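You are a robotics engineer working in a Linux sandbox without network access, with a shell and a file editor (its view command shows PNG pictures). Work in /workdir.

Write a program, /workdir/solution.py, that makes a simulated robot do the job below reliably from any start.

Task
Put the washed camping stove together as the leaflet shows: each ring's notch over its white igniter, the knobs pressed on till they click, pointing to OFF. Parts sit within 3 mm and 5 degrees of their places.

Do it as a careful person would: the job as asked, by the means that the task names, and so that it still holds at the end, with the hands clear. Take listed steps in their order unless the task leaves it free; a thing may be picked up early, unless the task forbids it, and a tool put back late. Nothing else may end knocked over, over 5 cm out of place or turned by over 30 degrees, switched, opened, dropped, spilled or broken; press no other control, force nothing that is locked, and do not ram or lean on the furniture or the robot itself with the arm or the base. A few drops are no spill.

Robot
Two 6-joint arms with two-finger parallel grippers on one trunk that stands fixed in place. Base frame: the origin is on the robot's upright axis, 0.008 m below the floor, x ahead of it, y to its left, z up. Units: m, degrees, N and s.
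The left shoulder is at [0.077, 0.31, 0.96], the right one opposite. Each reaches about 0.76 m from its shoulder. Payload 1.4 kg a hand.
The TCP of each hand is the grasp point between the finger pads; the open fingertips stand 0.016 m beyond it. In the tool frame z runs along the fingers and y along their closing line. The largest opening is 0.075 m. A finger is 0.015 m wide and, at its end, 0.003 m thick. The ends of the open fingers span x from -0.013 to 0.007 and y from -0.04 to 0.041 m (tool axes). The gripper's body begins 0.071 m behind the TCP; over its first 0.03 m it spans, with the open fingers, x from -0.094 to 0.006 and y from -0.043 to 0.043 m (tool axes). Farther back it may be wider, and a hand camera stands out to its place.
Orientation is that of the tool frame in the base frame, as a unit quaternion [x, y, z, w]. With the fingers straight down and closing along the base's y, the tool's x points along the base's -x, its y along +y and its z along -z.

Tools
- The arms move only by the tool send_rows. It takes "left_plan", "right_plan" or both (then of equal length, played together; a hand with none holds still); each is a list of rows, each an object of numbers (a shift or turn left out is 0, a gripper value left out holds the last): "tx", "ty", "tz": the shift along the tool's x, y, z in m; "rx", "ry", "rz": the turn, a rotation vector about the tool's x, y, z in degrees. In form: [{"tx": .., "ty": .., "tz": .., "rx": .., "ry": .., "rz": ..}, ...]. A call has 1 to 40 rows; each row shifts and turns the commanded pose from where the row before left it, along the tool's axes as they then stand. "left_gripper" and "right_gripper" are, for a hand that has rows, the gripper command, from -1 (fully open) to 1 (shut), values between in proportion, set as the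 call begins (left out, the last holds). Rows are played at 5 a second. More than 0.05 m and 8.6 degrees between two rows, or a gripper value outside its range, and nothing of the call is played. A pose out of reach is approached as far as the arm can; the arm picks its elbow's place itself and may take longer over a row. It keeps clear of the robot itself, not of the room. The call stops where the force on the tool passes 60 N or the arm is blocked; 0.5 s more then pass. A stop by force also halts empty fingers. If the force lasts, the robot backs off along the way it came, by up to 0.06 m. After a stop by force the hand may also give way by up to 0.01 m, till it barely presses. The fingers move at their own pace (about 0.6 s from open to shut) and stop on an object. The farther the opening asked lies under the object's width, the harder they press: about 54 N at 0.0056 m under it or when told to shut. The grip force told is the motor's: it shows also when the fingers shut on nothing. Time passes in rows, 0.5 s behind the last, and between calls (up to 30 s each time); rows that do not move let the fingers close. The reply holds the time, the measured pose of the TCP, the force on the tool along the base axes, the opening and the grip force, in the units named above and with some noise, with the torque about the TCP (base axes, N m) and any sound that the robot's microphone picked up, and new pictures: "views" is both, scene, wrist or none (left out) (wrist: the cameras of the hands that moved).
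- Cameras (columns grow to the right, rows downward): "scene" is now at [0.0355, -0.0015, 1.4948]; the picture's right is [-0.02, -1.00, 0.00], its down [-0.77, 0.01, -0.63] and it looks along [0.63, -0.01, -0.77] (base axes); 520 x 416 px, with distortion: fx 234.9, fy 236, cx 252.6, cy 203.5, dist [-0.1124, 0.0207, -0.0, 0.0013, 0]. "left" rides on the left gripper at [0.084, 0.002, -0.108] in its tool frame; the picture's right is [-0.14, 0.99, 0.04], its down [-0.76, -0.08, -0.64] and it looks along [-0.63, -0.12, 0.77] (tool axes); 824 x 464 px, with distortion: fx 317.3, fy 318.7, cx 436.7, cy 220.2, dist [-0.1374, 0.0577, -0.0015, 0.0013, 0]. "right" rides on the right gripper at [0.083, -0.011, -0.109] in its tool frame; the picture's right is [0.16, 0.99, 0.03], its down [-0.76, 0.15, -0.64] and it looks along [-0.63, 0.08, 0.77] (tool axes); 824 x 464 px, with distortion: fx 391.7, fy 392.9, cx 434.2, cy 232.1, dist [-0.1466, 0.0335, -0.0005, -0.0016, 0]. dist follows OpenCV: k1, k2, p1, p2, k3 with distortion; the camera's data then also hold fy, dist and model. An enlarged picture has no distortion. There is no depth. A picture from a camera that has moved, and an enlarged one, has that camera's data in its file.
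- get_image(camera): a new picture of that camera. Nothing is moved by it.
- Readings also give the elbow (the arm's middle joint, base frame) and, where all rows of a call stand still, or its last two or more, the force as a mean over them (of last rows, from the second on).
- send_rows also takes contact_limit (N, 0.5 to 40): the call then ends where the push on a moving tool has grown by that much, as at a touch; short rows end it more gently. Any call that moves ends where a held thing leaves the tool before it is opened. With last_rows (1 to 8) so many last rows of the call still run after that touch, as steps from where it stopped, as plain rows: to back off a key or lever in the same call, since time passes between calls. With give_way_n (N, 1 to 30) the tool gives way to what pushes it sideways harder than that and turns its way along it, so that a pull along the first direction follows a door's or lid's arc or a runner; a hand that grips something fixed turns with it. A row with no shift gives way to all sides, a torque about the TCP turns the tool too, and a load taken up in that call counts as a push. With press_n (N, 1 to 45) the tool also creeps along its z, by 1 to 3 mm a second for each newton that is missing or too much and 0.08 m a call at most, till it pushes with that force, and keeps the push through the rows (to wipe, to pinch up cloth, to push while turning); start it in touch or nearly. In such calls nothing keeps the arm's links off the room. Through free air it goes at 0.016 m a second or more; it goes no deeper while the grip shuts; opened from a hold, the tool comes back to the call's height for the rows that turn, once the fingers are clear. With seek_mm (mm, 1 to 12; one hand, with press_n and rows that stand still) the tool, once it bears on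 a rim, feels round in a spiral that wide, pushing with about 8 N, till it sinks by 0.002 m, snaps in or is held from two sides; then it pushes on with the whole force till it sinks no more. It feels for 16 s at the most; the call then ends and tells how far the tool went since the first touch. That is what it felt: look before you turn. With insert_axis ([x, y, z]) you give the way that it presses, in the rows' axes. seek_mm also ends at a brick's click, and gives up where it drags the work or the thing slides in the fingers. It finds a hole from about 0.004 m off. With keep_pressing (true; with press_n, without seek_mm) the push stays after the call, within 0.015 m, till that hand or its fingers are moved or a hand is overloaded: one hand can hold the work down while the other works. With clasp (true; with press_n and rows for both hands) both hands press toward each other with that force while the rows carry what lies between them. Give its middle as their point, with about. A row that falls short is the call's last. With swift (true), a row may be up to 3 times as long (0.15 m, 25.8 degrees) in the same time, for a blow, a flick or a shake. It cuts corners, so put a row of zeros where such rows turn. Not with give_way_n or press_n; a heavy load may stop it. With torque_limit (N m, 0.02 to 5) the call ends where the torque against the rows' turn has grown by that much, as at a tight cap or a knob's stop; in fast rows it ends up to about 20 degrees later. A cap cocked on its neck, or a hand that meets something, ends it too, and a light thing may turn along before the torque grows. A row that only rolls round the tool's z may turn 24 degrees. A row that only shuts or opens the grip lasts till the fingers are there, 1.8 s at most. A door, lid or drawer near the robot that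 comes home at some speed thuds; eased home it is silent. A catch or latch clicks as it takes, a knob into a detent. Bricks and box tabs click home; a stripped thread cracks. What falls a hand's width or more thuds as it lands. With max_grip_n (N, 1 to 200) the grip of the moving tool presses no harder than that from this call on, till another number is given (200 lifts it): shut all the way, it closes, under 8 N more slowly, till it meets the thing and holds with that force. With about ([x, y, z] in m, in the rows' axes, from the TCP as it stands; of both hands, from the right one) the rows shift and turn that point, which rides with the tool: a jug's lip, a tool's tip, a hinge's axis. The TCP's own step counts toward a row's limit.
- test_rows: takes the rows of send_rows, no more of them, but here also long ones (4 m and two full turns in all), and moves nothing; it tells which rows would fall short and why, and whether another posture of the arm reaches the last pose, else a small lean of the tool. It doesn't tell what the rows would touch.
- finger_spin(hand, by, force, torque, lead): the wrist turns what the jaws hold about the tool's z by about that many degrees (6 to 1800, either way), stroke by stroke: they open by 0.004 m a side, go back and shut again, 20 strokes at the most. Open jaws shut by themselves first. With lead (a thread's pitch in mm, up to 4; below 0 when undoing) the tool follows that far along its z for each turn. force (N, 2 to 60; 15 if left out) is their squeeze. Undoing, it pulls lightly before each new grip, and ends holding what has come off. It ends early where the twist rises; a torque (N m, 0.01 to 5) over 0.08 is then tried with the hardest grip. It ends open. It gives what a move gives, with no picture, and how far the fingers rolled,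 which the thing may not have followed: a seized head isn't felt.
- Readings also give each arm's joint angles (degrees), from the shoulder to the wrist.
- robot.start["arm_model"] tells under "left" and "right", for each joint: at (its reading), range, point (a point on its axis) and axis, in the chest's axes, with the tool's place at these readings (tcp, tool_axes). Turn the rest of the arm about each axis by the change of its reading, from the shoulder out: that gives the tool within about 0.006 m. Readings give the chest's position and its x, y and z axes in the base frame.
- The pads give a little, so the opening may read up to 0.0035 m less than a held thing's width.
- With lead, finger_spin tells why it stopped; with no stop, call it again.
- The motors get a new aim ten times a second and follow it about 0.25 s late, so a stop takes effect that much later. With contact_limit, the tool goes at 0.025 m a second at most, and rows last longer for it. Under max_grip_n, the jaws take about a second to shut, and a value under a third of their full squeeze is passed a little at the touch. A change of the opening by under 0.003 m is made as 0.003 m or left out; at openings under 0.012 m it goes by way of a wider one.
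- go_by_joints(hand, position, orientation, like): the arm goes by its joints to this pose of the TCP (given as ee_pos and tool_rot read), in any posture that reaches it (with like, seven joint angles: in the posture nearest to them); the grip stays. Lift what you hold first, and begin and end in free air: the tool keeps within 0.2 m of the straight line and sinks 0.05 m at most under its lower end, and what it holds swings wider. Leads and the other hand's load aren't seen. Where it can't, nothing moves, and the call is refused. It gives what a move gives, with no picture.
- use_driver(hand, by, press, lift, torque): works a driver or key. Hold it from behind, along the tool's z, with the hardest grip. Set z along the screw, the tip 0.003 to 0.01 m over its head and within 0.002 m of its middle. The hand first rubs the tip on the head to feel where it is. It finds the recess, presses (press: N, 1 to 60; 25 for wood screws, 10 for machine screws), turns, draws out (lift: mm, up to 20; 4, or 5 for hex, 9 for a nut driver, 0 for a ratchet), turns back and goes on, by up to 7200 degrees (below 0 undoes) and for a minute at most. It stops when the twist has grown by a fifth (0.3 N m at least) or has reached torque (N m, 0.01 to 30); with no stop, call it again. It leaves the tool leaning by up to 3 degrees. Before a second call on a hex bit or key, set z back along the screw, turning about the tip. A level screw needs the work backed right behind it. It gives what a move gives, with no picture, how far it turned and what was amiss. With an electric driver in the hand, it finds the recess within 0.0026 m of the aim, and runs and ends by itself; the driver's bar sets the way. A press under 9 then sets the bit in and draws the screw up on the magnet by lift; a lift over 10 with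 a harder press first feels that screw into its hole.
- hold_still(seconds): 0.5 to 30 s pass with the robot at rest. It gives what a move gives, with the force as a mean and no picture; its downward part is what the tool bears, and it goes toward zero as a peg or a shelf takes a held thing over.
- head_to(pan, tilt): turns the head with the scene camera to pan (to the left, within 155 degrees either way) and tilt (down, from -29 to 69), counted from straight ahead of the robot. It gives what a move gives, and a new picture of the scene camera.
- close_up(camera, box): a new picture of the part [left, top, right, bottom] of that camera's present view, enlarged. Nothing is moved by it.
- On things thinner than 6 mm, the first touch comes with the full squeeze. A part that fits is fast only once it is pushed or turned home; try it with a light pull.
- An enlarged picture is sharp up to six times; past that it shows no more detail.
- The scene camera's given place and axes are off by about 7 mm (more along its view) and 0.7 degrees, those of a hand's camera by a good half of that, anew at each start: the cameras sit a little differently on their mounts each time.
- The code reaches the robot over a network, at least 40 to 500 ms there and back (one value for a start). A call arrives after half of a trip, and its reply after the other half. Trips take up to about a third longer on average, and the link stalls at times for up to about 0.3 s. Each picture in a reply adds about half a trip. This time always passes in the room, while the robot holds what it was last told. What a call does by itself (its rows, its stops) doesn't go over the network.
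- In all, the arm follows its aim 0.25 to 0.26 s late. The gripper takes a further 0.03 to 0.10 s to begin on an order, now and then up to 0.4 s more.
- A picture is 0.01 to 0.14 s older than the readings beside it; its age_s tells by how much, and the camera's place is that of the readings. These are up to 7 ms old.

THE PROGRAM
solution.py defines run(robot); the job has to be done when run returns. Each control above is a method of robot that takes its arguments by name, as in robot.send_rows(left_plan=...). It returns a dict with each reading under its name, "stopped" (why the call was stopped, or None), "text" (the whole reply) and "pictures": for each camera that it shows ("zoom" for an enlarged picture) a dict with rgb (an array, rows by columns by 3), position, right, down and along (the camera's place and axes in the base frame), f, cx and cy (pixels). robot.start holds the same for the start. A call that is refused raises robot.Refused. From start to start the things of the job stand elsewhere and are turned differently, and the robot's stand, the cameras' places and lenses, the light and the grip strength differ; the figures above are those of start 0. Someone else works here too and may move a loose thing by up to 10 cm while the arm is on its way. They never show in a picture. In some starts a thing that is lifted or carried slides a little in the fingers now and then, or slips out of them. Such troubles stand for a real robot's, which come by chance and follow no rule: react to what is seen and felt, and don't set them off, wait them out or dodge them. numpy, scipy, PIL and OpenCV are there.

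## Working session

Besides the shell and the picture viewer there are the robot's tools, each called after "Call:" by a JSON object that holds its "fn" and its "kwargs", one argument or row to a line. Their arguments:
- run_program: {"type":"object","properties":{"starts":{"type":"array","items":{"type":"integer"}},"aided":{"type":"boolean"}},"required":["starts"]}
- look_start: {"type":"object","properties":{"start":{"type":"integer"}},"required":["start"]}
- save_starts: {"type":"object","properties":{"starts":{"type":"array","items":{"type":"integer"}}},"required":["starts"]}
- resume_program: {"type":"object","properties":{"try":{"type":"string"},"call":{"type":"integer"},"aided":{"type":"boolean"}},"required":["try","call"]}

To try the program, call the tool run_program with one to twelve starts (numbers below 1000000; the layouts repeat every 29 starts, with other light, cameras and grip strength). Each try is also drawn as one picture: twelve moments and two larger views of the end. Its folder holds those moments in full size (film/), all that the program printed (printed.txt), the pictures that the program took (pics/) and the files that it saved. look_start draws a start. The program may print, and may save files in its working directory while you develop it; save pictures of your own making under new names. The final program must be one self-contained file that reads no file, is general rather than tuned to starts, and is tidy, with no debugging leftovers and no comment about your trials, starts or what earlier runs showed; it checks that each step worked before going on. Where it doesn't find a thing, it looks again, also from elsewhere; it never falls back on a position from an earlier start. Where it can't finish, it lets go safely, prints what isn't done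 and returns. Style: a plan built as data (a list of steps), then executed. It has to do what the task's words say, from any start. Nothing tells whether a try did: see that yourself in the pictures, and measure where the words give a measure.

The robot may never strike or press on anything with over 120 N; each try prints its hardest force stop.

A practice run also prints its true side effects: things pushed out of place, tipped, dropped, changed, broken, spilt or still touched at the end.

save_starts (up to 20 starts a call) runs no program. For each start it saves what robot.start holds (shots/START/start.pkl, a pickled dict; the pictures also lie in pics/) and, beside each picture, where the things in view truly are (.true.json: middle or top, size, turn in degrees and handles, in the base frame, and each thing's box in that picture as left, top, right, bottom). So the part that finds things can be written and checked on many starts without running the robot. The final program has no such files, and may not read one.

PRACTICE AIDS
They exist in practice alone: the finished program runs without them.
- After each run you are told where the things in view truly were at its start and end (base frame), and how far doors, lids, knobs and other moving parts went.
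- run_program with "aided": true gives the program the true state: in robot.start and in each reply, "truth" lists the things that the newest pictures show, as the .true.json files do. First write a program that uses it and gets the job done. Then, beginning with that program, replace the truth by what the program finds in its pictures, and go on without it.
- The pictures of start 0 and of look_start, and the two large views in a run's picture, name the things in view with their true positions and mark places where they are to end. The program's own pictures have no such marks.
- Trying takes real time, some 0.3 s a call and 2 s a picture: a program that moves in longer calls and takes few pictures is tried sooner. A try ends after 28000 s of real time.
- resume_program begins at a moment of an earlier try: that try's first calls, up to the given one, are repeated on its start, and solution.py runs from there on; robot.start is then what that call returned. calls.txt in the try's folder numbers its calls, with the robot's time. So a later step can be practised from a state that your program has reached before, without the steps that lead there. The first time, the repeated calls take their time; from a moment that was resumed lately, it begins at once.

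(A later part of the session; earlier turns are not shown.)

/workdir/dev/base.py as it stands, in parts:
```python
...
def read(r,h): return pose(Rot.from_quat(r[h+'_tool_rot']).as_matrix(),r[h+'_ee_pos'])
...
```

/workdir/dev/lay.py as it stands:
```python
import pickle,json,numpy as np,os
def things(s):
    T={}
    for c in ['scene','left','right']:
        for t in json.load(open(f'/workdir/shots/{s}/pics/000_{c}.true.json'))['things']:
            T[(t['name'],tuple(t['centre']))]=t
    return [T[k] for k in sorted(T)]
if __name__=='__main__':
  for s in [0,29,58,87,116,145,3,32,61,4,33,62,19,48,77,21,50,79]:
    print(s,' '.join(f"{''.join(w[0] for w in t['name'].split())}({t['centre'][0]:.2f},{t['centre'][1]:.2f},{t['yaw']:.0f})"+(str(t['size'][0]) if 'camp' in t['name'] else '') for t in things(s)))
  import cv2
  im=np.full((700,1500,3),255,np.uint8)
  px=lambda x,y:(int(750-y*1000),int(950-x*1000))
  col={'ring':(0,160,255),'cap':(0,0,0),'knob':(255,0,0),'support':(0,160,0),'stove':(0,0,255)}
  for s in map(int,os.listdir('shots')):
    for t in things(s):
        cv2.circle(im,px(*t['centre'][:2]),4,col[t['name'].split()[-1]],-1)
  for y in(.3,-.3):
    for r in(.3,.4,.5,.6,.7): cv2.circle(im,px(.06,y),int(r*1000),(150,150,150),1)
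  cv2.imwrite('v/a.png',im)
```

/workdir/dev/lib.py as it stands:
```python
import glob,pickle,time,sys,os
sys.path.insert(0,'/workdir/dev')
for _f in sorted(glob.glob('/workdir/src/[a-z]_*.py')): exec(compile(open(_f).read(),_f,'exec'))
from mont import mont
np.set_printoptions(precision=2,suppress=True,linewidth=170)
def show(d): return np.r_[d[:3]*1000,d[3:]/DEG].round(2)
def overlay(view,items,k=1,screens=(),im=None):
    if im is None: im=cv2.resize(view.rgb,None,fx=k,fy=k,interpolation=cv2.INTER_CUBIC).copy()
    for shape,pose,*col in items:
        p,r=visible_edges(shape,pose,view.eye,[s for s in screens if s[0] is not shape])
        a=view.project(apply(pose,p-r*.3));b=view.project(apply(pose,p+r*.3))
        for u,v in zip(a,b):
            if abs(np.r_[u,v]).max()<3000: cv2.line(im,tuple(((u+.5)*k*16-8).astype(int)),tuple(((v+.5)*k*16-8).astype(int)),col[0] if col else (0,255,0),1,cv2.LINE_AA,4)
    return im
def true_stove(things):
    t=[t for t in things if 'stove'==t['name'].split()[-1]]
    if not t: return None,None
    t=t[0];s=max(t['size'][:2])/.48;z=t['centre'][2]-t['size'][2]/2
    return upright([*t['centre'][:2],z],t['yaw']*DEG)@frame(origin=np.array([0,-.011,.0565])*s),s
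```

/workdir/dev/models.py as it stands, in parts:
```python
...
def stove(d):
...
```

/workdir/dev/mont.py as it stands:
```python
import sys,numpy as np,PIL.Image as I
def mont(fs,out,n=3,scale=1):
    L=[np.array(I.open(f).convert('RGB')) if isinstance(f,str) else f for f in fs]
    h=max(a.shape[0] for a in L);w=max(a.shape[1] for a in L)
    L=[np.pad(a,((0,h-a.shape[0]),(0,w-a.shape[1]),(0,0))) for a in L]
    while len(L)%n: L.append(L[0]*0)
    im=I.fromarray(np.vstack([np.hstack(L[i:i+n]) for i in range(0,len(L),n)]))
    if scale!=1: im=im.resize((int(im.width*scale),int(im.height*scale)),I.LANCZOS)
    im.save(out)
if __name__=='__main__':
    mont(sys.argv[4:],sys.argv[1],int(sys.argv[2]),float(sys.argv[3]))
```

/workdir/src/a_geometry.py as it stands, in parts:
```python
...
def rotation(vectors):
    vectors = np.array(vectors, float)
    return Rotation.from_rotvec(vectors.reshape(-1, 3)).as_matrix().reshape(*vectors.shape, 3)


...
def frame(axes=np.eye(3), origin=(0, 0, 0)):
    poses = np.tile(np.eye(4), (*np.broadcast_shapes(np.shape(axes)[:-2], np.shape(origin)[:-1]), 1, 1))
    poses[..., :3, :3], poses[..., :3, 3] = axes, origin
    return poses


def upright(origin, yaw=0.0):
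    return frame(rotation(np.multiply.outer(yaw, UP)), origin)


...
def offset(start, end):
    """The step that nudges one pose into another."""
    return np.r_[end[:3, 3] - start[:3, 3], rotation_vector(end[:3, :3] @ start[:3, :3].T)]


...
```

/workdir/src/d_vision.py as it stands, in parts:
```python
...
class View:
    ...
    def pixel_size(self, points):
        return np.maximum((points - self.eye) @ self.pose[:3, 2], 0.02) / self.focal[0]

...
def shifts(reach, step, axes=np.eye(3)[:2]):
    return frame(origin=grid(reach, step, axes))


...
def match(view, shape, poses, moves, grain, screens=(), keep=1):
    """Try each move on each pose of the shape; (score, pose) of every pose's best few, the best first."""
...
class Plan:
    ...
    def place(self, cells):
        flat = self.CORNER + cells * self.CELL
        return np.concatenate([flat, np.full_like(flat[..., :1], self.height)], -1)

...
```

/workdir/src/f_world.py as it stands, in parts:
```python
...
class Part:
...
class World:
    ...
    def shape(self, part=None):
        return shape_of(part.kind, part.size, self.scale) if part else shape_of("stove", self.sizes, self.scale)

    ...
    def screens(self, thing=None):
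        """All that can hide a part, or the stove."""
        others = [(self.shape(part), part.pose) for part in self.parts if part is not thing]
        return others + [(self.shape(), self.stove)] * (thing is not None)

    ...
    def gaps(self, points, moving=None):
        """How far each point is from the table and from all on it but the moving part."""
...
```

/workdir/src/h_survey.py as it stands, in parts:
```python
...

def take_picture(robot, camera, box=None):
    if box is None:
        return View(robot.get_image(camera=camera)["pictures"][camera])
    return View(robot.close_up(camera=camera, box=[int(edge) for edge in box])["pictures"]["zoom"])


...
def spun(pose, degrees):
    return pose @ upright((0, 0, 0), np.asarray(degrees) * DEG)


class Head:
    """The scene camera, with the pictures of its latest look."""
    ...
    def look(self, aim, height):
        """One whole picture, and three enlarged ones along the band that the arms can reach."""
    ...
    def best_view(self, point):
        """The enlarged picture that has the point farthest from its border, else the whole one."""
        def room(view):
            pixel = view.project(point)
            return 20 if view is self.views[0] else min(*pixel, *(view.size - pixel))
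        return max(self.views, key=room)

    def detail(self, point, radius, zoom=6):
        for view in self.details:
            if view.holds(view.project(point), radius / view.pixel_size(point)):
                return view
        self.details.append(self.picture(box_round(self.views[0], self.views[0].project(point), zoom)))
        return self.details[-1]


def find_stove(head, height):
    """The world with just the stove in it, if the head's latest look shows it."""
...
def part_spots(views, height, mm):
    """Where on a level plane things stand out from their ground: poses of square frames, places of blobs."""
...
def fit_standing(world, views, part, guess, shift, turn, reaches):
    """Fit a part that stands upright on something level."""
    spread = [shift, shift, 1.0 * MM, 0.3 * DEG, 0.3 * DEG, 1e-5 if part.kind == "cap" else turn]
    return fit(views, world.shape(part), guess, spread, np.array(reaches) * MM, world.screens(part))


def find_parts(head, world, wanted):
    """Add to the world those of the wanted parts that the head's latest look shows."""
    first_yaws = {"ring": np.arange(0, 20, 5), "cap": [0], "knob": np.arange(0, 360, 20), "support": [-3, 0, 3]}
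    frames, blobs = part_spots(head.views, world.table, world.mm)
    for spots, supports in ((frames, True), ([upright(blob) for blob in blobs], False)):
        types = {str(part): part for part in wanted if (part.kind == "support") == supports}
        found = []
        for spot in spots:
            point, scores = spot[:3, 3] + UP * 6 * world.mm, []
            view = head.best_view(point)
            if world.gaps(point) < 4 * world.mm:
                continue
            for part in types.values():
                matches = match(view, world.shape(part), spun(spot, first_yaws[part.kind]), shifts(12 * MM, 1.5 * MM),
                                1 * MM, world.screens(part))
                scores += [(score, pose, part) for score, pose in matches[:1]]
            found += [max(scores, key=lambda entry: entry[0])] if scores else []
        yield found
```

Call:
{"fn": "run_program", "kwargs": {
  "starts": [0,1,2,3,4,5,7,8,10,17,21,24],
  "aided": true
}}

```text
start 0: the program crashed; ended at 8 s after 9 calls; force stops 0; side effects: none; picture: runs/012_start0/film.png
truly, at the start (base frame, m): medium burner ring middle [0.492, 0.27, 0.76], turned -93.0 degrees; medium burner cap middle [0.449, 0.019, 0.753], turned -111.0 degrees; pan support middle [0.608, 0.555, 0.769], turned -28.0 degrees; small burner ring middle [0.549, -0.299, 0.76], turned -165.0 degrees; small burner cap middle [0.405, -0.358, 0.753], turned 18.0 degrees; pan support middle [0.744, 0.464, 0.769], turned 139.0 degrees; large burner ring middle [0.487, -0.423, 0.76], turned 15.0 degrees; large burner cap middle [0.452, 0.11, 0.753], turned -72.0 degrees; pan support middle [0.696, -0.331, 0.769], turned 121.0 degrees; stove knob middle [0.492, 0.177, 0.76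], turned 113.0 degrees; stove knob middle [0.391, -0.196, 0.76], turned -54.0 degrees; stove knob middle [0.42, -0.095, 0.76], turned -20.0 degrees; camping stove middle [0.653, 0.065, 0.784], turned -98.0 degrees
truly, at the end (base frame, m): medium burner ring middle [0.492, 0.27, 0.76], turned -93.0 degrees; medium burner cap middle [0.449, 0.019, 0.753], turned -111.0 degrees; pan support middle [0.608, 0.555, 0.769], turned -28.0 degrees; small burner ring middle [0.549, -0.299, 0.76], turned -165.0 degrees; small burner cap middle [0.405, -0.358, 0.753], turned 18.0 degrees; pan support middle [0.744, 0.464, 0.769], turned 139.0 degrees; large burner ring middle [0.487, -0.423, 0.76], turned 15.0 degrees; large burner cap middle [0.452, 0.11, 0.753], turned -72.0 degrees; pan support middle [0.696, -0.331, 0.769], turned 121.0 degrees; stove knob middle [0.492, 0.177, 0.76], turned 113.0 degrees; stove knob middle [0.391, -0.196, 0.76], turned -54.0 degrees; stove knob middle [0.42, -0.095, 0.76], turned -20.0 degrees
Traceback (most recent call last):
  File "solution.py", line 16, in run
    print(w.sizes,round(w.scale/s,3),show(offset(W,w.stove)),round(time.time()-t))
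                        ~~~~~~~^~
TypeError: unsupported operand type(s) for /: 'float' and 'NoneType'

start 1: the program crashed; ended at 10 s after 9 calls; force stops 0; side effects: none; picture: runs/012_start1/film.png
truly, at the start (base frame, m): medium burner ring middle [0.354, -0.348, 0.753], turned 162.0 degrees; medium burner cap middle [0.458, 0.187, 0.746], turned 78.0 degrees; pan support middle [0.596, 0.345, 0.763], turned 107.0 degrees; small burner ring middle [0.473, 0.428, 0.753], turned 25.0 degrees; small burner cap middle [0.422, -0.095, 0.746], turned -74.0 degrees; pan support middle [0.798, 0.283, 0.763], turned 94.0 degrees; large burner ring middle [0.355, -0.263, 0.753], turned 169.0 degrees; large burner cap middle [0.542, -0.463, 0.746], turned -27.0 degrees; pan support middle [0.677, -0.412, 0.763], turned 172.0 degrees; stove knob middle [0.423, 0.133, 0.753], turned -176.0 degrees; stove knob middle [0.449, -0.323, 0.753], turned -75.0 degrees; stove knob middle [0.414, 0.048, 0.753], turned 91.0 degrees; camping stove middle [0.615, -0.021, 0.778], turned -101.0 degrees
truly, at the end (base frame, m): medium burner ring middle [0.354, -0.348, 0.753], turned 162.0 degrees; medium burner cap middle [0.458, 0.187, 0.746], turned 78.0 degrees; pan support middle [0.596, 0.345, 0.763], turned 107.0 degrees; small burner ring middle [0.473, 0.428, 0.753], turned 25.0 degrees; small burner cap middle [0.422, -0.095, 0.746], turned -74.0 degrees; pan support middle [0.798, 0.283, 0.763], turned 94.0 degrees; large burner ring middle [0.355, -0.263, 0.753], turned 169.0 degrees; large burner cap middle [0.542, -0.463, 0.746], turned -27.0 degrees; pan support middle [0.677, -0.412, 0.763], turned 172.0 degrees; stove knob middle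 [0.423, 0.133, 0.753], turned -176.0 degrees; stove knob middle [0.449, -0.323, 0.753], turned -75.0 degrees; stove knob middle [0.414, 0.048, 0.753], turned 91.0 degrees
Traceback (most recent call last):
  File "solution.py", line 16, in run
    print(w.sizes,round(w.scale/s,3),show(offset(W,w.stove)),round(time.time()-t))
                        ~~~~~~~^~
TypeError: unsupported operand type(s) for /: 'float' and 'NoneType'

start 2: the program crashed; ended at 11 s after 9 calls; force stops 0; side effects: none; picture: runs/012_start2/film.png
truly, at the start (base frame, m): medium burner ring middle [0.414, -0.066, 0.745], turned 67.0 degrees; medium burner cap middle [0.393, 0.188, 0.737], turned 2.0 degrees; pan support middle [0.442, 0.634, 0.756], turned -179.0 degrees; small burner ring middle [0.429, -0.163, 0.745], turned 171.0 degrees; small burner cap middle [0.458, -0.312, 0.737], turned 43.0 degrees; pan support middle [0.66, 0.648, 0.756], turned 26.0 degrees; large burner ring middle [0.521, -0.162, 0.745], turned 20.0 degrees; large burner cap middle [0.397, 0.304, 0.737], turned -139.0 degrees; pan support middle [0.695, -0.12, 0.756], turned -71.0 degrees; stove knob middle [0.434, 0.499, 0.745], turned -21.0 degrees; stove knob middle [0.409, 0.09, 0.745], turned -85.0 degrees; stove knob middle [0.652, -0.249, 0.745], turned 137.0 degrees; camping stove middle [0.608, 0.206, 0.772], turned -87.0 degrees
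truly, at the end (base frame, m): medium burner ring middle [0.414, -0.066, 0.745], turned 67.0 degrees; medium burner cap middle [0.393, 0.188, 0.737], turned 2.0 degrees; pan support middle [0.442, 0.634, 0.756], turned -179.0 degrees; small burner ring middle [0.429, -0.163, 0.745], turned 171.0 degrees; small burner cap middle [0.458, -0.312, 0.737], turned 43.0 degrees; pan support middle [0.66, 0.648, 0.756], turned 26.0 degrees; large burner ring middle [0.521, -0.162, 0.745], turned 20.0 degrees; large burner cap middle [0.397, 0.304, 0.737], turned -139.0 degrees; pan support middle [0.695, -0.12, 0.756], turned -71.0 degrees; stove knob middle [0.434, 0.499, 0.745], turned -21.0 degrees; stove knob middle [0.409, 0.09, 0.745], turned -85.0 degrees; stove knob middle [0.652, -0.249, 0.745], turned 137.0 degrees
Traceback (most recent call last):
  File "solution.py", line 16, in run
    print(w.sizes,round(w.scale/s,3),show(offset(W,w.stove)),round(time.time()-t))
                        ~~~~~~~^~
TypeError: unsupported operand type(s) for /: 'float' and 'NoneType'

start 3: the program crashed; ended at 7 s after 9 calls; force stops 0; side effects: none; picture: runs/012_start3/film.png
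truly, at the start (base frame, m): medium burner ring middle [0.496, 0.155, 0.744], turned -15.0 degrees; medium burner cap middle [0.449, 0.216, 0.737], turned 50.0 degrees; pan support middle [0.458, 0.541, 0.755], turned -141.0 degrees; small burner ring middle [0.67, -0.283, 0.744], turned 129.0 degrees; small burner cap middle [0.514, 0.049, 0.737], turned -139.0 degrees; pan support middle [0.658, 0.594, 0.755], turned -80.0 degrees; large burner ring middle [0.535, -0.145, 0.744], turned -57.0 degrees; large burner cap middle [0.494, -0.033, 0.737], turned -71.0 degrees; pan support middle [0.738, -0.108, 0.755], turned 65.0 degrees; stove knob middle [0.442, 0.322, 0.744], turned -29.0 degrees; stove knob middle [0.628, -0.219, 0.744], turned 53.0 degrees; stove knob middle [0.46, 0.062, 0.744], turned 136.0 degrees
truly, at the end (base frame, m): medium burner ring middle [0.496, 0.155, 0.744], turned -15.0 degrees; medium burner cap middle [0.449, 0.216, 0.737], turned 50.0 degrees; pan support middle [0.458, 0.541, 0.755], turned -141.0 degrees; small burner ring middle [0.67, -0.283, 0.744], turned 129.0 degrees; small burner cap middle [0.514, 0.049, 0.737], turned -139.0 degrees; pan support middle [0.658, 0.594, 0.755], turned -80.0 degrees; large burner ring middle [0.535, -0.145, 0.744], turned -57.0 degrees; large burner cap middle [0.494, -0.033, 0.737], turned -71.0 degrees; pan support middle [0.738, -0.108, 0.755], turned 65.0 degrees; stove knob middle [0.442, 0.322, 0.744], turned -29.0 degrees; stove knob middle [0.628, -0.219, 0.744], turned 53.0 degrees; stove knob middle [0.46, 0.062, 0.744], turned 136.0 degrees
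Traceback (most recent call last):
  File "solution.py", line 16, in run
    print(w.sizes,round(w.scale/s,3),show(offset(W,w.stove)),round(time.time()-t))
                        ~~~~~~~^~
TypeError: unsupported operand type(s) for /: 'float' and 'NoneType'

start 4: the program crashed; ended at 11 s after 9 calls; force stops 0; side effects: none; picture: runs/012_start4/film.png
truly, at the start (base frame, m): medium burner ring middle [0.334, -0.265, 0.754], turned 37.0 degrees; medium burner cap middle [0.51, 0.167, 0.747], turned 154.0 degrees; pan support middle [0.56, 0.371, 0.764], turned -86.0 degrees; small burner ring middle [0.541, -0.566, 0.754], turned 174.0 degrees; small burner cap middle [0.395, -0.367, 0.747], turned -106.0 degrees; pan support middle [0.727, 0.279, 0.764], turned -175.0 degrees; large burner ring middle [0.409, -0.57, 0.754], turned -110.0 degrees; large burner cap middle [0.448, 0.023, 0.747], turned -166.0 degrees; pan support middle [0.547, -0.441, 0.764], turned 171.0 degrees; stove knob middle [0.586, 0.202, 0.754], turned -48.0 degrees; stove knob middle [0.515, 0.225, 0.754], turned -34.0 degrees; stove knob middle [0.392, -0.19, 0.754], turned -18.0 degrees
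truly, at the end (base frame, m): medium burner ring middle [0.334, -0.265, 0.754], turned 37.0 degrees; medium burner cap middle [0.51, 0.167, 0.747], turned 154.0 degrees; pan support middle [0.56, 0.371, 0.764], turned -86.0 degrees; small burner ring middle [0.541, -0.566, 0.754], turned 174.0 degrees; small burner cap middle [0.395, -0.367, 0.747], turned -106.0 degrees; pan support middle [0.727, 0.279, 0.764], turned -175.0 degrees; large burner ring middle [0.409, -0.57, 0.754], turned -110.0 degrees; large burner cap middle [0.448, 0.023, 0.747], turned -166.0 degrees; pan support middle [0.547, -0.441, 0.764], turned 171.0 degrees; stove knob middle [0.586, 0.202, 0.754], turned -48.0 degrees; stove knob middle [0.515, 0.225, 0.754], turned -34.0 degrees; stove knob middle [0.392, -0.19, 0.754], turned -18.0 degrees
Traceback (most recent call last):
  File "solution.py", line 16, in run
    print(w.sizes,round(w.scale/s,3),show(offset(W,w.stove)),round(time.time()-t))
                        ~~~~~~~^~
TypeError: unsupported operand type(s) for /: 'float' and 'NoneType'

start 5: the program crashed; ended at 10 s after 9 calls; force stops 0; side effects: none; picture: runs/012_start5/film.png
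truly, at the start (base frame, m): medium burner ring middle [0.535, -0.291, 0.754], turned 179.0 degrees; medium burner cap middle [0.352, 0.496, 0.746], turned -176.0 degrees; pan support middle [0.499, 0.655, 0.764], turned 12.0 degrees; small burner ring middle [0.405, 0.064, 0.754], turned -39.0 degrees; small burner cap middle [0.41, -0.002, 0.746], turned 77.0 degrees; pan support middle [0.663, 0.691, 0.764], turned -166.0 degrees; large burner ring middle [0.462, -0.154, 0.754], turned 1.0 degrees; large burner cap middle [0.411, 0.179, 0.746], turned 142.0 degrees; pan support middle [0.709, -0.172, 0.764], turned -6.0 degrees; stove knob middle [0.514, 0.525, 0.754], turned -23.0 degrees; stove knob middle [0.368, 0.391, 0.754], turned -2.0 degrees; stove knob middle [0.446, -0.067, 0.754], turned -168.0 degrees; camping stove middle [0.596, 0.221, 0.781], turned -76.0 degrees
truly, at the end (base frame, m): medium burner ring middle [0.535, -0.291, 0.754], turned 179.0 degrees; medium burner cap middle [0.352, 0.496, 0.746], turned -176.0 degrees; pan support middle [0.499, 0.655, 0.764], turned 12.0 degrees; small burner ring middle [0.405, 0.064, 0.754], turned -39.0 degrees; small burner cap middle [0.41, -0.002, 0.746], turned 77.0 degrees; pan support middle [0.663, 0.691, 0.764], turned -166.0 degrees; large burner ring middle [0.462, -0.154, 0.754], turned 1.0 degrees; large burner cap middle [0.411, 0.179, 0.746], turned 142.0 degrees; pan support middle [0.709, -0.172, 0.764], turned -6.0 degrees; stove knob middle [0.514, 0.525, 0.754], turned -23.0 degrees; stove knob middle [0.368, 0.391, 0.754], turned -2.0 degrees; stove knob middle [0.446, -0.067, 0.754], turned -168.0 degrees
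Traceback (most recent call last):
  File "solution.py", line 16, in run
    print(w.sizes,round(w.scale/s,3),show(offset(W,w.stove)),round(time.time()-t))
                        ~~~~~~~^~
TypeError: unsupported operand type(s) for /: 'float' and 'NoneType'

start 7: the program crashed; ended at 8 s after 9 calls; force stops 0; side effects: none; picture: runs/012_start7/film.png
truly, at the start (base frame, m): medium burner ring middle [0.474, -0.177, 0.744], turned -82.0 degrees; medium burner cap middle [0.393, 0.1, 0.736], turned -90.0 degrees; pan support middle [0.44, 0.554, 0.754], turned -70.0 degrees; small burner ring middle [0.341, 0.378, 0.744], turned -124.0 degrees; small burner cap middle [0.438, -0.091, 0.736], turned -174.0 degrees; pan support middle [0.614, 0.503, 0.754], turned -18.0 degrees; large burner ring middle [0.356, 0.198, 0.744], turned 22.0 degrees; large burner cap middle [0.352, 0.295, 0.736], turned -99.0 degrees; pan support middle [0.712, -0.181, 0.754], turned 128.0 degrees; stove knob middle [0.414, -0.152, 0.744], turned -111.0 degrees; stove knob middle [0.54, -0.381, 0.744], turned 143.0 degrees; stove knob middle [0.397, -0.001, 0.744], turned 37.0 degrees; camping stove middle [0.593, 0.154, 0.77], turned -82.0 degrees
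truly, at the end (base frame, m): medium burner ring middle [0.474, -0.177, 0.744], turned -82.0 degrees; medium burner cap middle [0.393, 0.1, 0.736], turned -90.0 degrees; pan support middle [0.44, 0.554, 0.754], turned -70.0 degrees; small burner ring middle [0.341, 0.378, 0.744], turned -124.0 degrees; small burner cap middle [0.438, -0.091, 0.736], turned -174.0 degrees; pan support middle [0.614, 0.503, 0.754], turned -18.0 degrees; large burner ring middle [0.356, 0.198, 0.744], turned 22.0 degrees; large burner cap middle [0.352, 0.295, 0.736], turned -99.0 degrees; pan support middle [0.712, -0.181, 0.754], turned 128.0 degrees; stove knob middle [0.414, -0.152, 0.744], turned -111.0 degrees; stove knob middle [0.54, -0.381, 0.744], turned 143.0 degrees; stove knob middle [0.397, -0.001, 0.744], turned 37.0 degrees
Traceback (most recent call last):
  File "solution.py", line 16, in run
    print(w.sizes,round(w.scale/s,3),show(offset(W,w.stove)),round(time.time()-t))
                        ~~~~~~~^~
TypeError: unsupported operand type(s) for /: 'float' and 'NoneType'

start 8: the program crashed; ended at 8 s after 9 calls; force stops 0; side effects: none; picture: runs/012_start8/film.png
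truly, at the start (base frame, m): medium burner ring middle [0.392, -0.311, 0.756], turned -7.0 degrees; medium burner cap middle [0.335, 0.024, 0.749], turned 51.0 degrees; pan support middle [0.401, 0.562, 0.766], turned -145.0 degrees; small burner ring middle [0.47, 0.366, 0.756], turned 153.0 degrees; small burner cap middle [0.329, 0.249, 0.749], turned -80.0 degrees; pan support middle [0.7, 0.459, 0.766], turned -174.0 degrees; large burner ring middle [0.412, -0.414, 0.756], turned -152.0 degrees; large burner cap middle [0.334, -0.088, 0.749], turned 163.0 degrees; pan support middle [0.605, -0.354, 0.766], turned -50.0 degrees; stove knob middle [0.326, -0.191, 0.756], turned 163.0 degrees; stove knob middle [0.315, 0.116, 0.756], turned -86.0 degrees; stove knob middle [0.472, -0.192, 0.756], turned -91.0 degrees; camping stove middle [0.544, 0.087, 0.781], turned -89.0 degrees
truly, at the end (base frame, m): medium burner ring middle [0.392, -0.311, 0.756], turned -7.0 degrees; medium burner cap middle [0.335, 0.024, 0.749], turned 51.0 degrees; pan support middle [0.401, 0.562, 0.766], turned -145.0 degrees; small burner ring middle [0.47, 0.366, 0.756], turned 153.0 degrees; small burner cap middle [0.329, 0.249, 0.749], turned -80.0 degrees; pan support middle [0.7, 0.459, 0.766], turned -174.0 degrees; large burner ring middle [0.412, -0.414, 0.756], turned -152.0 degrees; large burner cap middle [0.334, -0.088, 0.749], turned 163.0 degrees; pan support middle [0.605, -0.354, 0.766], turned -50.0 degrees; stove knob middle [0.326, -0.191, 0.756], turned 163.0 degrees; stove knob middle [0.315, 0.116, 0.756], turned -86.0 degrees; stove knob middle [0.472, -0.192, 0.756], turned -91.0 degrees
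Traceback (most recent call last):
  File "solution.py", line 16, in run
    print(w.sizes,round(w.scale/s,3),show(offset(W,w.stove)),round(time.time()-t))
                        ~~~~~~~^~
TypeError: unsupported operand type(s) for /: 'float' and 'NoneType'

start 10: the program crashed; ended at 9 s after 9 calls; force stops 0; side effects: none; picture: runs/012_start10/film.png
truly, at the start (base frame, m): medium burner ring middle [0.495, -0.082, 0.748], turned -131.0 degrees; medium burner cap middle [0.339, 0.215, 0.741], turned -85.0 degrees; pan support middle [0.33, 0.616, 0.758], turned 146.0 degrees; small burner ring middle [0.409, 0.051, 0.748], turned 2.0 degrees; small burner cap middle [0.423, -0.027, 0.741], turned -6.0 degrees; pan support middle [0.544, 0.631, 0.758], turned -87.0 degrees; large burner ring middle [0.283, 0.465, 0.748], turned 89.0 degrees; large burner cap middle [0.331, 0.38, 0.741], turned 9.0 degrees; pan support middle [0.742, -0.056, 0.758], turned 62.0 degrees; stove knob middle [0.619, -0.19, 0.748], turned 58.0 degrees; stove knob middle [0.338, 0.278, 0.748], turned -137.0 degrees; stove knob middle [0.629, 0.008, 0.748], turned 46.0 degrees; camping stove middle [0.554, 0.297, 0.772], turned -79.0 degrees
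truly, at the end (base frame, m): medium burner ring middle [0.495, -0.082, 0.748], turned -131.0 degrees; medium burner cap middle [0.339, 0.215, 0.741], turned -85.0 degrees; pan support middle [0.33, 0.616, 0.758], turned 146.0 degrees; small burner ring middle [0.409, 0.051, 0.748], turned 2.0 degrees; small burner cap middle [0.423, -0.027, 0.741], turned -6.0 degrees; pan support middle [0.544, 0.631, 0.758], turned -87.0 degrees; large burner ring middle [0.283, 0.465, 0.748], turned 89.0 degrees; large burner cap middle [0.331, 0.38, 0.741], turned 9.0 degrees; pan support middle [0.742, -0.056, 0.758], turned 62.0 degrees; stove knob middle [0.619, -0.19, 0.748], turned 58.0 degrees; stove knob middle [0.338, 0.278, 0.748], turned -137.0 degrees; stove knob middle [0.629, 0.008, 0.748], turned 46.0 degrees
Traceback (most recent call last):
  File "solution.py", line 16, in run
    print(w.sizes,round(w.scale/s,3),show(offset(W,w.stove)),round(time.time()-t))
                        ~~~~~~~^~
TypeError: unsupported operand type(s) for /: 'float' and 'NoneType'

start 17: the program crashed; ended at 8 s after 9 calls; force stops 0; side effects: none; picture: runs/012_start17/film.png
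truly, at the start (base frame, m): medium burner ring middle [0.6, -0.283, 0.761], turned -89.0 degrees; medium burner cap middle [0.442, -0.065, 0.754], turned -120.0 degrees; pan support middle [0.398, 0.511, 0.77], turned -39.0 degrees; small burner ring middle [0.373, 0.352, 0.761], turned 95.0 degrees; small burner cap middle [0.544, -0.199, 0.754], turned -28.0 degrees; pan support middle [0.689, 0.501, 0.77], turned 15.0 degrees; large burner ring middle [0.419, 0.026, 0.761], turned -158.0 degrees; large burner cap middle [0.405, 0.263, 0.754], turned 24.0 degrees; pan support middle [0.761, -0.16, 0.77], turned 59.0 degrees; stove knob middle [0.45, -0.319, 0.761], turned 143.0 degrees; stove knob middle [0.419, 0.1, 0.761], turned -65.0 degrees; stove knob middle [0.405, 0.165, 0.761], turned -102.0 degrees; camping stove middle [0.596, 0.157, 0.784], turned -84.0 degrees
truly, at the end (base frame, m): medium burner ring middle [0.6, -0.283, 0.761], turned -89.0 degrees; medium burner cap middle [0.442, -0.065, 0.754], turned -120.0 degrees; pan support middle [0.398, 0.511, 0.77], turned -39.0 degrees; small burner ring middle [0.373, 0.352, 0.761], turned 95.0 degrees; small burner cap middle [0.544, -0.199, 0.754], turned -28.0 degrees; pan support middle [0.689, 0.501, 0.77], turned 15.0 degrees; large burner ring middle [0.419, 0.026, 0.761], turned -158.0 degrees; large burner cap middle [0.405, 0.263, 0.754], turned 24.0 degrees; pan support middle [0.761, -0.16, 0.77], turned 59.0 degrees; stove knob middle [0.45, -0.319, 0.761], turned 143.0 degrees; stove knob middle [0.419, 0.1, 0.761], turned -65.0 degrees; stove knob middle [0.405, 0.165, 0.761], turned -102.0 degrees
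Traceback (most recent call last):
  File "solution.py", line 16, in run
    print(w.sizes,round(w.scale/s,3),show(offset(W,w.stove)),round(time.time()-t))
                        ~~~~~~~^~
TypeError: unsupported operand type(s) for /: 'float' and 'NoneType'

start 21: the program crashed; ended at 11 s after 9 calls; force stops 0; side effects: none; picture: runs/012_start21/film.png
truly, at the start (base frame, m): medium burner ring middle [0.546, -0.283, 0.746], turned -63.0 degrees; medium burner cap middle [0.488, 0.142, 0.738], turned 80.0 degrees; pan support middle [0.589, 0.425, 0.756], turned 106.0 degrees; small burner ring middle [0.46, -0.36, 0.746], turned 149.0 degrees; small burner cap middle [0.493, -0.209, 0.738], turned 11.0 degrees; pan support middle [0.802, 0.351, 0.756], turned 1.0 degrees; large burner ring middle [0.495, 0.267, 0.746], turned 143.0 degrees; large burner cap middle [0.468, -0.034, 0.738], turned -96.0 degrees; pan support middle [0.707, -0.465, 0.756], turned 0.0 degrees; stove knob middle [0.513, 0.079, 0.746], turned 114.0 degrees; stove knob middle [0.678, -0.332, 0.746], turned 102.0 degrees; stove knob middle [0.503, -0.103, 0.746], turned 155.0 degrees
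truly, at the end (base frame, m): medium burner ring middle [0.546, -0.283, 0.746], turned -63.0 degrees; medium burner cap middle [0.488, 0.142, 0.738], turned 80.0 degrees; pan support middle [0.589, 0.425, 0.756], turned 106.0 degrees; small burner ring middle [0.46, -0.36, 0.746], turned 149.0 degrees; small burner cap middle [0.493, -0.209, 0.738], turned 11.0 degrees; pan support middle [0.802, 0.351, 0.756], turned 1.0 degrees; large burner ring middle [0.495, 0.267, 0.746], turned 143.0 degrees; large burner cap middle [0.468, -0.034, 0.738], turned -96.0 degrees; pan support middle [0.707, -0.465, 0.756], turned 0.0 degrees; stove knob middle [0.513, 0.079, 0.746], turned 114.0 degrees; stove knob middle [0.678, -0.332, 0.746], turned 102.0 degrees; stove knob middle [0.503, -0.103, 0.746], turned 155.0 degrees
Traceback (most recent call last):
  File "solution.py", line 16, in run
    print(w.sizes,round(w.scale/s,3),show(offset(W,w.stove)),round(time.time()-t))
                        ~~~~~~~^~
TypeError: unsupported operand type(s) for /: 'float' and 'NoneType'

start 24: the program crashed; ended at 11 s after 9 calls; force stops 0; side effects: none; picture: runs/012_start24/film.png
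truly, at the start (base frame, m): medium burner ring middle [0.531, -0.237, 0.749], turned -111.0 degrees; medium burner cap middle [0.336, -0.176, 0.742], turned 67.0 degrees; pan support middle [0.501, 0.496, 0.759], turned -2.0 degrees; small burner ring middle [0.428, -0.262, 0.749], turned -163.0 degrees; small burner cap middle [0.435, 0.372, 0.742], turned -92.0 degrees; pan support middle [0.701, 0.391, 0.759], turned 83.0 degrees; large burner ring middle [0.313, -0.266, 0.749], turned -28.0 degrees; large burner cap middle [0.388, -0.012, 0.742], turned 16.0 degrees; pan support middle [0.645, -0.393, 0.759], turned 66.0 degrees; stove knob middle [0.398, 0.223, 0.749], turned -1.0 degrees; stove knob middle [0.401, 0.063, 0.749], turned -140.0 degrees; stove knob middle [0.709, -0.254, 0.749], turned 140.0 degrees; camping stove middle [0.591, 0.055, 0.775], turned -99.0 degrees
truly, at the end (base frame, m): medium burner ring middle [0.531, -0.237, 0.749], turned -111.0 degrees; medium burner cap middle [0.336, -0.176, 0.742], turned 67.0 degrees; pan support middle [0.501, 0.496, 0.759], turned -2.0 degrees; small burner ring middle [0.428, -0.262, 0.749], turned -163.0 degrees; small burner cap middle [0.435, 0.372, 0.742], turned -92.0 degrees; pan support middle [0.701, 0.391, 0.759], turned 83.0 degrees; large burner ring middle [0.313, -0.266, 0.749], turned -28.0 degrees; large burner cap middle [0.388, -0.012, 0.742], turned 16.0 degrees; pan support middle [0.645, -0.393, 0.759], turned 66.0 degrees; stove knob middle [0.398, 0.223, 0.749], turned -1.0 degrees; stove knob middle [0.401, 0.063, 0.749], turned -140.0 degrees; stove knob middle [0.709, -0.254, 0.749], turned 140.0 degrees
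Traceback (most recent call last):
  File "solution.py", line 16, in run
    print(w.sizes,round(w.scale/s,3),show(offset(W,w.stove)),round(time.time()-t))
                        ~~~~~~~^~
TypeError: unsupported operand type(s) for /: 'float' and 'NoneType'
```

```bash
cd /workdir && ls runs/012_start3/pics | head -30 | tr '\n' ' '; cat runs/012_start3/pics/$(ls runs/012_start3/pics | grep json | tail -1); cat >> dev/lib.py <<'EOF'
import json,PIL.Image
def load_pic(f):
    p=json.load(open(f[:-4]+'.json'));p={k:(np.array(v) if isinstance(v,list) else v) for k,v in p.items()};p['rgb']=np.array(PIL.Image.open(f).convert('RGB'));return p
def true_parts(things):
    return [Part(t['name'].split()[-1],t['name'].split()[0] if 'burner' in t['name'] else '',upright([*t['centre'][:2],t['foot_top_z'][0]],t['yaw']*DEG)) for t in things if t['name'].split()[-1] in KINDS]
EOF
```

```text
000_left.json 000_left.png 000_right.json 000_right.png 000_scene.json 000_scene.png 003_scene.json 003_scene.png 004_scene.json 004_scene.png 005_zoom.json 005_zoom.png 006_zoom.json 006_zoom.png 007_zoom.json 007_zoom.png 008_zoom.json 008_zoom.png 009_zoom.json 009_zoom.png {"position": [0.0293, 0.0065, 1.4876], "right": [0.0862, -0.9963, 0.0], "down": [-0.8263, -0.0715, -0.5587], "along": [0.5567, 0.0482, -0.8293], "f": 1103.9, "cx": 280.8, "cy": 406.5, "age_s": 0.111}
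```

```bash
cd /workdir && python - <<'EOF'
s=open('src/h_survey.py').read()
a=s.index('def find_parts')
s=s[:a]+'''def examine(world, views, part, guess, reach, yaws):
    """The best fit of an upright part within some reach of a guess, turned by any of the yaws."""
    view = views[-1]
    pixel = view.pixel_size(guess[:3, 3])
    grain = max(reach / 10, pixel)
    matches = match(view, world.shape(part), spun(guess, yaws), shifts(reach, 1.3 * grain), grain, world.screens(part))
    reaches = [1, 0.7] if part.kind == "ring" else [3, 2, 1, 1]
    fits = [fit_standing(world, views, part, pose, 5 * MM, 10 * DEG, reaches) for _, pose in matches[:3]]
    return max(fits, key=lambda result: result.share, default=Fit(guess))


def notch_scores(world, view, ring, pose):
    """(score, pose) of the ring for each way round that it may stand, the best first."""
    return match(view, world.shape(ring), spun(pose, np.arange(0, 360, 1.0)), shifts(0, 1), 0, world.screens(ring))


def find_parts(head, world, wanted):
    """Move those of the wanted parts that the head's latest look shows into the world."""
    frames, blobs = part_spots(head.views, world.table, world.mm)
    for spots, supports in ((frames, True), ([upright(blob) for blob in blobs], False)):
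        types = {str(part): part for part in wanted if (part.kind == "support") == supports}
        leads = []
        for spot, part in itertools.product(spots, types.values()):
            if world.is_free(spot):
                leads += [(score, pose, part) for score, pose in match(
                    head.best_view(spot[:3, 3]), world.shape(part), spun(spot, FIRST_YAWS[part.kind]),
                    shifts(12 * MM, 1.5 * MM), 1 * MM, world.screens(part))[:1] if score > 0.3]
        found = []
        for score, pose, part in sorted(leads, key=lambda lead: -lead[0]):
            rivals = [other for other, place, _ in leads if norm(offset(place, pose)[:3]) < 0.02]
            if score > 0.8 * max(rivals):
                view = head.detail(pose[:3, 3], 1.6 * part.radius * world.mm)
                result = examine(world, [view], part, pose, 3 * MM, FIRST_YAWS[part.kind])
                found.append((result, part, score))
        yield found
        for result, like, _ in sorted(found, key=lambda entry: -entry[0].share):
            part = next((part for part in wanted if str(part) == str(like)), None)
            if part and result.share > 0.55 and world.is_free(result.pose):
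                part.pose = result.pose
                wanted.remove(part)
                world.parts.append(part)
'''
s=s.replace('def take_picture','FIRST_YAWS = {"ring": range(0, 20, 4), "cap": [0], "knob": range(0, 360, 20), "support": [-3, 0, 3]}\n\n\ndef take_picture')
open('src/h_survey.py','w').write(s)
s=open('src/f_world.py').read()
s+='''
    def is_free(self, place):
        return self.gaps(place[:3, 3] + UP * 4 * MM) > 2 * MM
'''
open('src/f_world.py','w').write(s)
EOF
cat > dev/s2.py <<'EOF'
from lib import *
import lay
class Fake:
    def __init__(s,d): s.f=sorted(glob.glob(d+'/pics/*.png'))[4:]
    def head_to(s,**k): pass
    def get_image(s,**k): p=load_pic(s.f.pop(0));return dict(pictures=dict(scene=p,zoom=p))
    close_up=get_image
def all_parts(): return [Part(k,z) for k in('ring','cap') for z in RING_RADIUS]+[Part(k) for k in('support','knob') for _ in range(3)]
if __name__=='__main__':
 for st in sys.argv[1:]:
    h=Head(Fake(f'/workdir/runs/012_start{st}'));h.look((5,56),.75);t=time.time();w=find_stove(h,.795);t1=time.time()-t
    T=true_parts(lay.things(st))
    eye=h.views[0].eye;C=frame(rotation(np.cross(w.stove[:3,2],UP)),eye)@frame(origin=-eye)
    w.stove=C@w.stove
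    for v in h.views: v.pose=C@v.pose
    h.detail=lambda p,r:h.best_view(p);want=all_parts();t=time.time();o=[];bad=[]
    for F in find_parts(h,w,want):
        for r,p,sc in F:
            q=min(T,key=lambda q:norm(q.pose[:2,3]-r.pose[:2,3]));ok=str(q)==str(p) and norm(q.pose[:2,3]-r.pose[:2,3])<.03
            (o if ok else bad).append(f'{p.size[:1]}{p.kind[0]}{sc*100:.0f}/{r.share*100:.0f}')
    print(st,''.join(z[0] for z in w.sizes),round(t1),round(time.time()-t),'missing',[str(p) for p in want],' '.join(o),'| BAD',' '.join(bad))
EOF
cd dev && export OMP_NUM_THREADS=1; (python s2.py 0 1 2 3 4 5 > /tmp/a.txt & python s2.py 7 8 10 17 21 24 >/tmp/b.txt; wait; cat /tmp/a.txt /tmp/b.txt)
```

```text
0 msl 0 8 missing ['small ring'] s94/98 s93/98 s88/95 sc98/100 mc98/100 lc97/100 k92/93 k90/93 k88/92 lr53/89 mr49/69 | BAD sc89/58 sc87/60 sc72/60 sc65/51 mc63/55 mc61/51 sc60/60 lc60/42 lc59/68 mc59/46 k57/53 mc56/46 lc56/48 sc55/38 lc54/34 sc54/34 mc54/52 lc54/44 k53/58 sc52/38 k51/54 lc50/55 k49/34 sc49/32 k49/49 k48/38 mc48/49 lc47/0 k47/34 sc46/31 sc46/43 mc45/35 mc44/38 sc43/33 lc40/35 sc40/31 sc39/30 mc39/32 k38/44 sc38/36 sc38/43 k38/53 mc37/44 k37/38 sc37/35 mc37/29 k36/31 sc36/27 k35/44 lc34/29 mc33/35 sc33/30 mc33/27 k33/40 sc33/29 k33/35 sc32/31 mc32/23 mc31/28 k31/28 k30/22
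1 msl 0 8 missing ['small ring'] s95/97 s94/98 s93/99 lc98/100 mc97/100 sc97/100 k94/96 k87/93 k87/95 mr55/80 lr52/80 | BAD sc79/70 sc77/72 sc76/70 sc74/53 lc63/70 mc63/44 mc60/44 mc59/40 mc58/48 k57/60 sc57/43 sc56/50 lc55/58 sc53/36 lc51/37 sc51/35 lc50/29 sc48/37 sc48/35 mc48/42 mc48/40 sc48/49 mc48/45 sc47/38 sc47/40 mc46/41 mc46/15 sc44/46 lc44/30 k44/41 lc43/16 k43/51 mc42/49 k42/43 k42/30 k42/13 k41/38 sc41/12 lc41/31 mc41/31 mc40/36 k39/54 k39/40 lc38/48 sc38/22 sc37/32 lc37/13 sc36/34 mc36/21 k36/38 k36/36 sc36/27 sc35/29 k35/38 sc35/26 sc35/32 sc34/29 sc34/20 mc34/34 k33/35 mc33/24 sc33/31 mc32/38 sc32/29 mc32/24 mc31/33 mc31/29 k31/31 k30/29 mc30/36 k30/28
2 msl 0 6 missing [] s95/95 s94/96 s87/91 mc98/100 lc98/100 sc98/100 k91/88 k90/88 k90/90 sr65/88 lr64/95 mr62/91 | BAD sc85/59 mc83/38 lc83/50 sc80/48 sc77/57 lc67/43 mc67/63 lc63/0 sc63/54 lc63/45 sc60/48 sc60/42 sc57/37 mc56/42 mc54/34 k54/57 mc52/29 k38/35 sc37/27 sc37/28 sc36/29 sc35/49 k34/46 mc34/26 sc34/32 k33/48 mc33/19 mc33/21 k32/34 k32/37 k32/36
3 msl 0 7 missing ['small ring'] s94/96 s93/95 s92/98 mc98/100 sc97/100 lc97/100 k95/91 k91/95 k88/94 lr63/86 mr58/94 | BAD sc83/59 lc81/51 sc76/56 k73/42 sc73/57 mc61/42 sc59/51 sc58/39 lc56/41 mc54/38 mc53/29 lc51/62 lc49/26 sc48/50 sc48/60 k45/49 k45/47 mc40/47 sc40/34 sc38/37 k38/44 sc38/41 lc37/49 sc37/37 k36/47 mc36/49 k34/31 lc34/39 sc34/24 sc33/29 sc32/29 sc32/30 mc32/29 k31/32 sc31/26 sc30/36
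4 msl 1 6 missing ['small ring', 'large ring'] s96/98 s95/97 s92/97 lc98/100 sc98/100 mc98/100 k91/94 k91/88 k89/92 mr59/94 | BAD lc82/54 mc81/53 sc81/54 sc76/57 sc74/54 sc67/53 lc65/50 sc63/47 lc60/54 mc59/45 sc58/45 lc57/54 mc55/44 k53/50 lc52/14 sc51/38 sc51/41 mc50/34 mc50/13 sc47/51 k47/13 k47/43 mc47/28 k46/59 mc44/67 lc44/60 mc41/37 mc41/35 k40/45 sc40/36 lc39/31 sc38/30 lc37/25 mc37/34 lc37/31 mc36/35 lc36/28 k36/39 sc36/34 k34/32 k34/31 sc34/28 sc33/37 sc33/32 k33/37 mc31/32 k31/30 mc30/41 k30/42 mc30/28
5 msl 0 6 missing [] s96/96 s94/96 s92/97 sc98/100 mc98/100 lc98/100 k92/93 k90/96 k89/93 sr63/91 lr57/93 mr50/77 | BAD s30/32 sc86/55 lc85/41 mc81/53 sc75/63 sc74/55 k69/28 sc68/67 mc64/44 lc63/52 sc62/36 mc61/49 lc61/51 k60/54 sc60/47 mc59/35 sc57/38 sc56/39 k55/43 sc55/38 k53/48 sc51/42 mc51/44 sc50/36 mc50/33 mc48/42 mc47/45 k45/44 lc43/38 k40/37 lc39/46 k35/39 sc34/29 sc33/33 lc33/43 k32/42 k32/43 sc32/25 sc32/28 k31/37 lc31/23 mc30/32 mc30/49 k30/24
7 msl 0 7 missing [] s95/98 s94/98 s92/98 mc98/100 lc98/100 sc98/100 k95/90 k90/87 k88/90 lr62/96 sr59/87 mr51/81 | BAD sc86/57 lc79/56 mc79/56 sc78/61 sc76/60 sc75/48 lc72/46 k62/52 sc62/53 mc60/54 lc59/54 mc59/42 mc56/36 lc56/46 sc56/42 sc56/32 k55/49 mc55/42 sc54/36 lc51/49 mc51/34 lc51/43 mc48/59 sc47/53 lc47/49 mc46/46 sc41/58 k40/57 sc39/65 mc38/33 k38/29 sc36/41 sc36/12 mc36/54 lc35/30 k35/38 k34/21 sc34/27 sc34/25 k34/31 k34/34 sc34/25 lc34/42 mc34/12 k33/76 sc33/27 lc32/37 k32/43 lc32/19 lc32/20 k31/35 mc31/24 sc30/31
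8 msl 0 8 missing ['small ring', 'medium ring', 'large ring'] s95/97 s94/98 s94/97 mc99/100 sc99/100 lc98/100 k94/95 k92/88 k89/89 | BAD sc89/52 mc88/39 sc87/66 lc84/39 sc82/56 sc80/57 mc75/60 lc72/56 sc71/31 mc69/51 lc69/61 sc69/46 sc67/12 sc67/39 k66/36 sc64/57 sc62/41 mc62/34 mc62/54 mc60/39 mc59/50 sc58/32 lc55/57 sc55/34 k54/39 mc54/30 sc52/44 k52/60 lc50/32 k50/49 lc50/29 mc48/45 sc48/62 sc47/63 mc45/58 k44/34 sc44/35 k44/50 lc44/40 sc42/31 k42/47 k42/47 lc41/30 k40/16 mc39/25 sc38/38 sc38/34 sc38/27 mc37/32 k37/35 mc36/35 sc36/10 sc36/28 k35/41 lc34/27 k34/25 sc34/31 mc33/11 k33/25 sc33/27 sc32/26 k32/28 k31/32 k31/40 lc31/15 sc31/28 sc31/24 mc30/22 k30/35
10 msl 0 8 missing ['medium ring', 'large ring'] s96/96 s95/98 s93/98 mc98/100 lc98/100 sc97/91 k94/88 k91/93 k90/92 sr55/92 | BAD s34/34 sc85/53 sc85/48 lc79/48 sc79/70 mc79/53 sc73/39 lc70/60 mc70/42 lc67/56 sc65/47 mc61/45 sc60/46 mc60/43 lc60/51 mc59/60 sc58/35 k57/52 sc56/53 mc56/60 mc56/44 sc56/37 sc55/57 lc53/40 mc51/31 mc51/37 mc51/42 k49/53 sc48/53 sc48/55 k47/47 sc42/44 sc42/48 sc42/33 k42/44 k42/39 sc42/31 lc42/32 mc41/39 k41/47 lc40/23 k40/45 k40/48 mc40/38 mc40/24 sc39/29 lc39/82 mc39/36 sc38/70 sc37/33 mc37/65 sc37/25 sc37/37 sc37/51 mc36/30 k35/40 sc34/45 lc34/29 mc33/28 mc33/27 k33/36 sc33/27 sc33/25 lc31/17
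17 msl 0 7 missing ['small ring', 'medium ring', 'large ring'] s95/97 s94/98 s94/97 mc98/100 lc98/100 sc98/100 k92/92 k91/92 k89/90 | BAD s38/43 s31/28 sc88/65 lc86/50 sc83/62 sc82/53 sc80/66 mc79/39 mc78/31 sc76/56 mc74/66 k74/54 lc73/62 lc73/50 lc72/46 mc69/32 mc61/50 mc60/37 mc59/46 lc57/32 sc56/35 lc55/34 sc54/35 k51/43 sc49/57 k48/37 sc46/32 k44/30 k43/9 sc43/26 sc38/28 mc38/24 sc37/4 k36/25 sc36/27 k36/37 sc36/27 k36/37 mc35/31 mc35/27 k34/28 mc34/26 k33/29 lc32/25 k32/33 k31/22 k31/30 sc31/32 sc30/29 lc30/37
21 msl 0 7 missing ['small ring'] s95/98 s95/98 s94/97 lc99/100 sc98/100 mc98/100 k95/97 k94/94 k92/88 lr57/85 mr55/83 | BAD lc85/43 sc85/55 mc84/45 sc76/43 mc76/53 sc75/48 lc69/43 lc64/46 sc63/44 mc63/49 lc61/50 k61/52 sc60/45 sc60/40 mc59/34 sc57/40 k56/46 mc53/37 k46/40 k46/59 lc45/64 mc44/66 k43/36 k39/43 sc39/31 sc38/48 sc38/63 sc37/32 sc37/27 k36/48 k36/30 sc35/35 sc35/29 k35/35 lc34/32 k34/21 sc34/29 sc34/10 mc34/10 k34/27 k33/39 mc33/27 k32/29 mc32/24 sc32/37 k32/35 lc32/12 k30/24 sc30/25
24 msl 0 7 missing ['medium ring'] s95/98 s92/96 s91/95 mc98/100 sc98/100 lc98/100 k93/92 k91/94 k87/89 lr61/91 sr56/82 | BAD sc83/26 mc82/56 sc81/57 sc80/63 mc79/65 sc77/56 k67/74 sc62/52 k61/54 sc60/50 mc57/60 sc54/56 mc54/40 lc54/61 sc53/36 mc53/34 lc53/37 k50/30 sc48/44 sc47/32 k47/47 lc47/46 k44/52 k43/37 sc41/37 lc40/28 sc39/33 mc39/34 sc38/26 sc36/28 k36/44 lc35/30 mc35/24 sc35/31 sc35/25 mc34/31 lc34/12 k34/31 sc34/33 mc34/28 lc34/22 k34/40 k34/27 k34/42 k34/31 k34/37 k33/40 lc33/50 mc32/31 k32/40 sc32/43 sc31/33 sc30/50 sc30/30
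```

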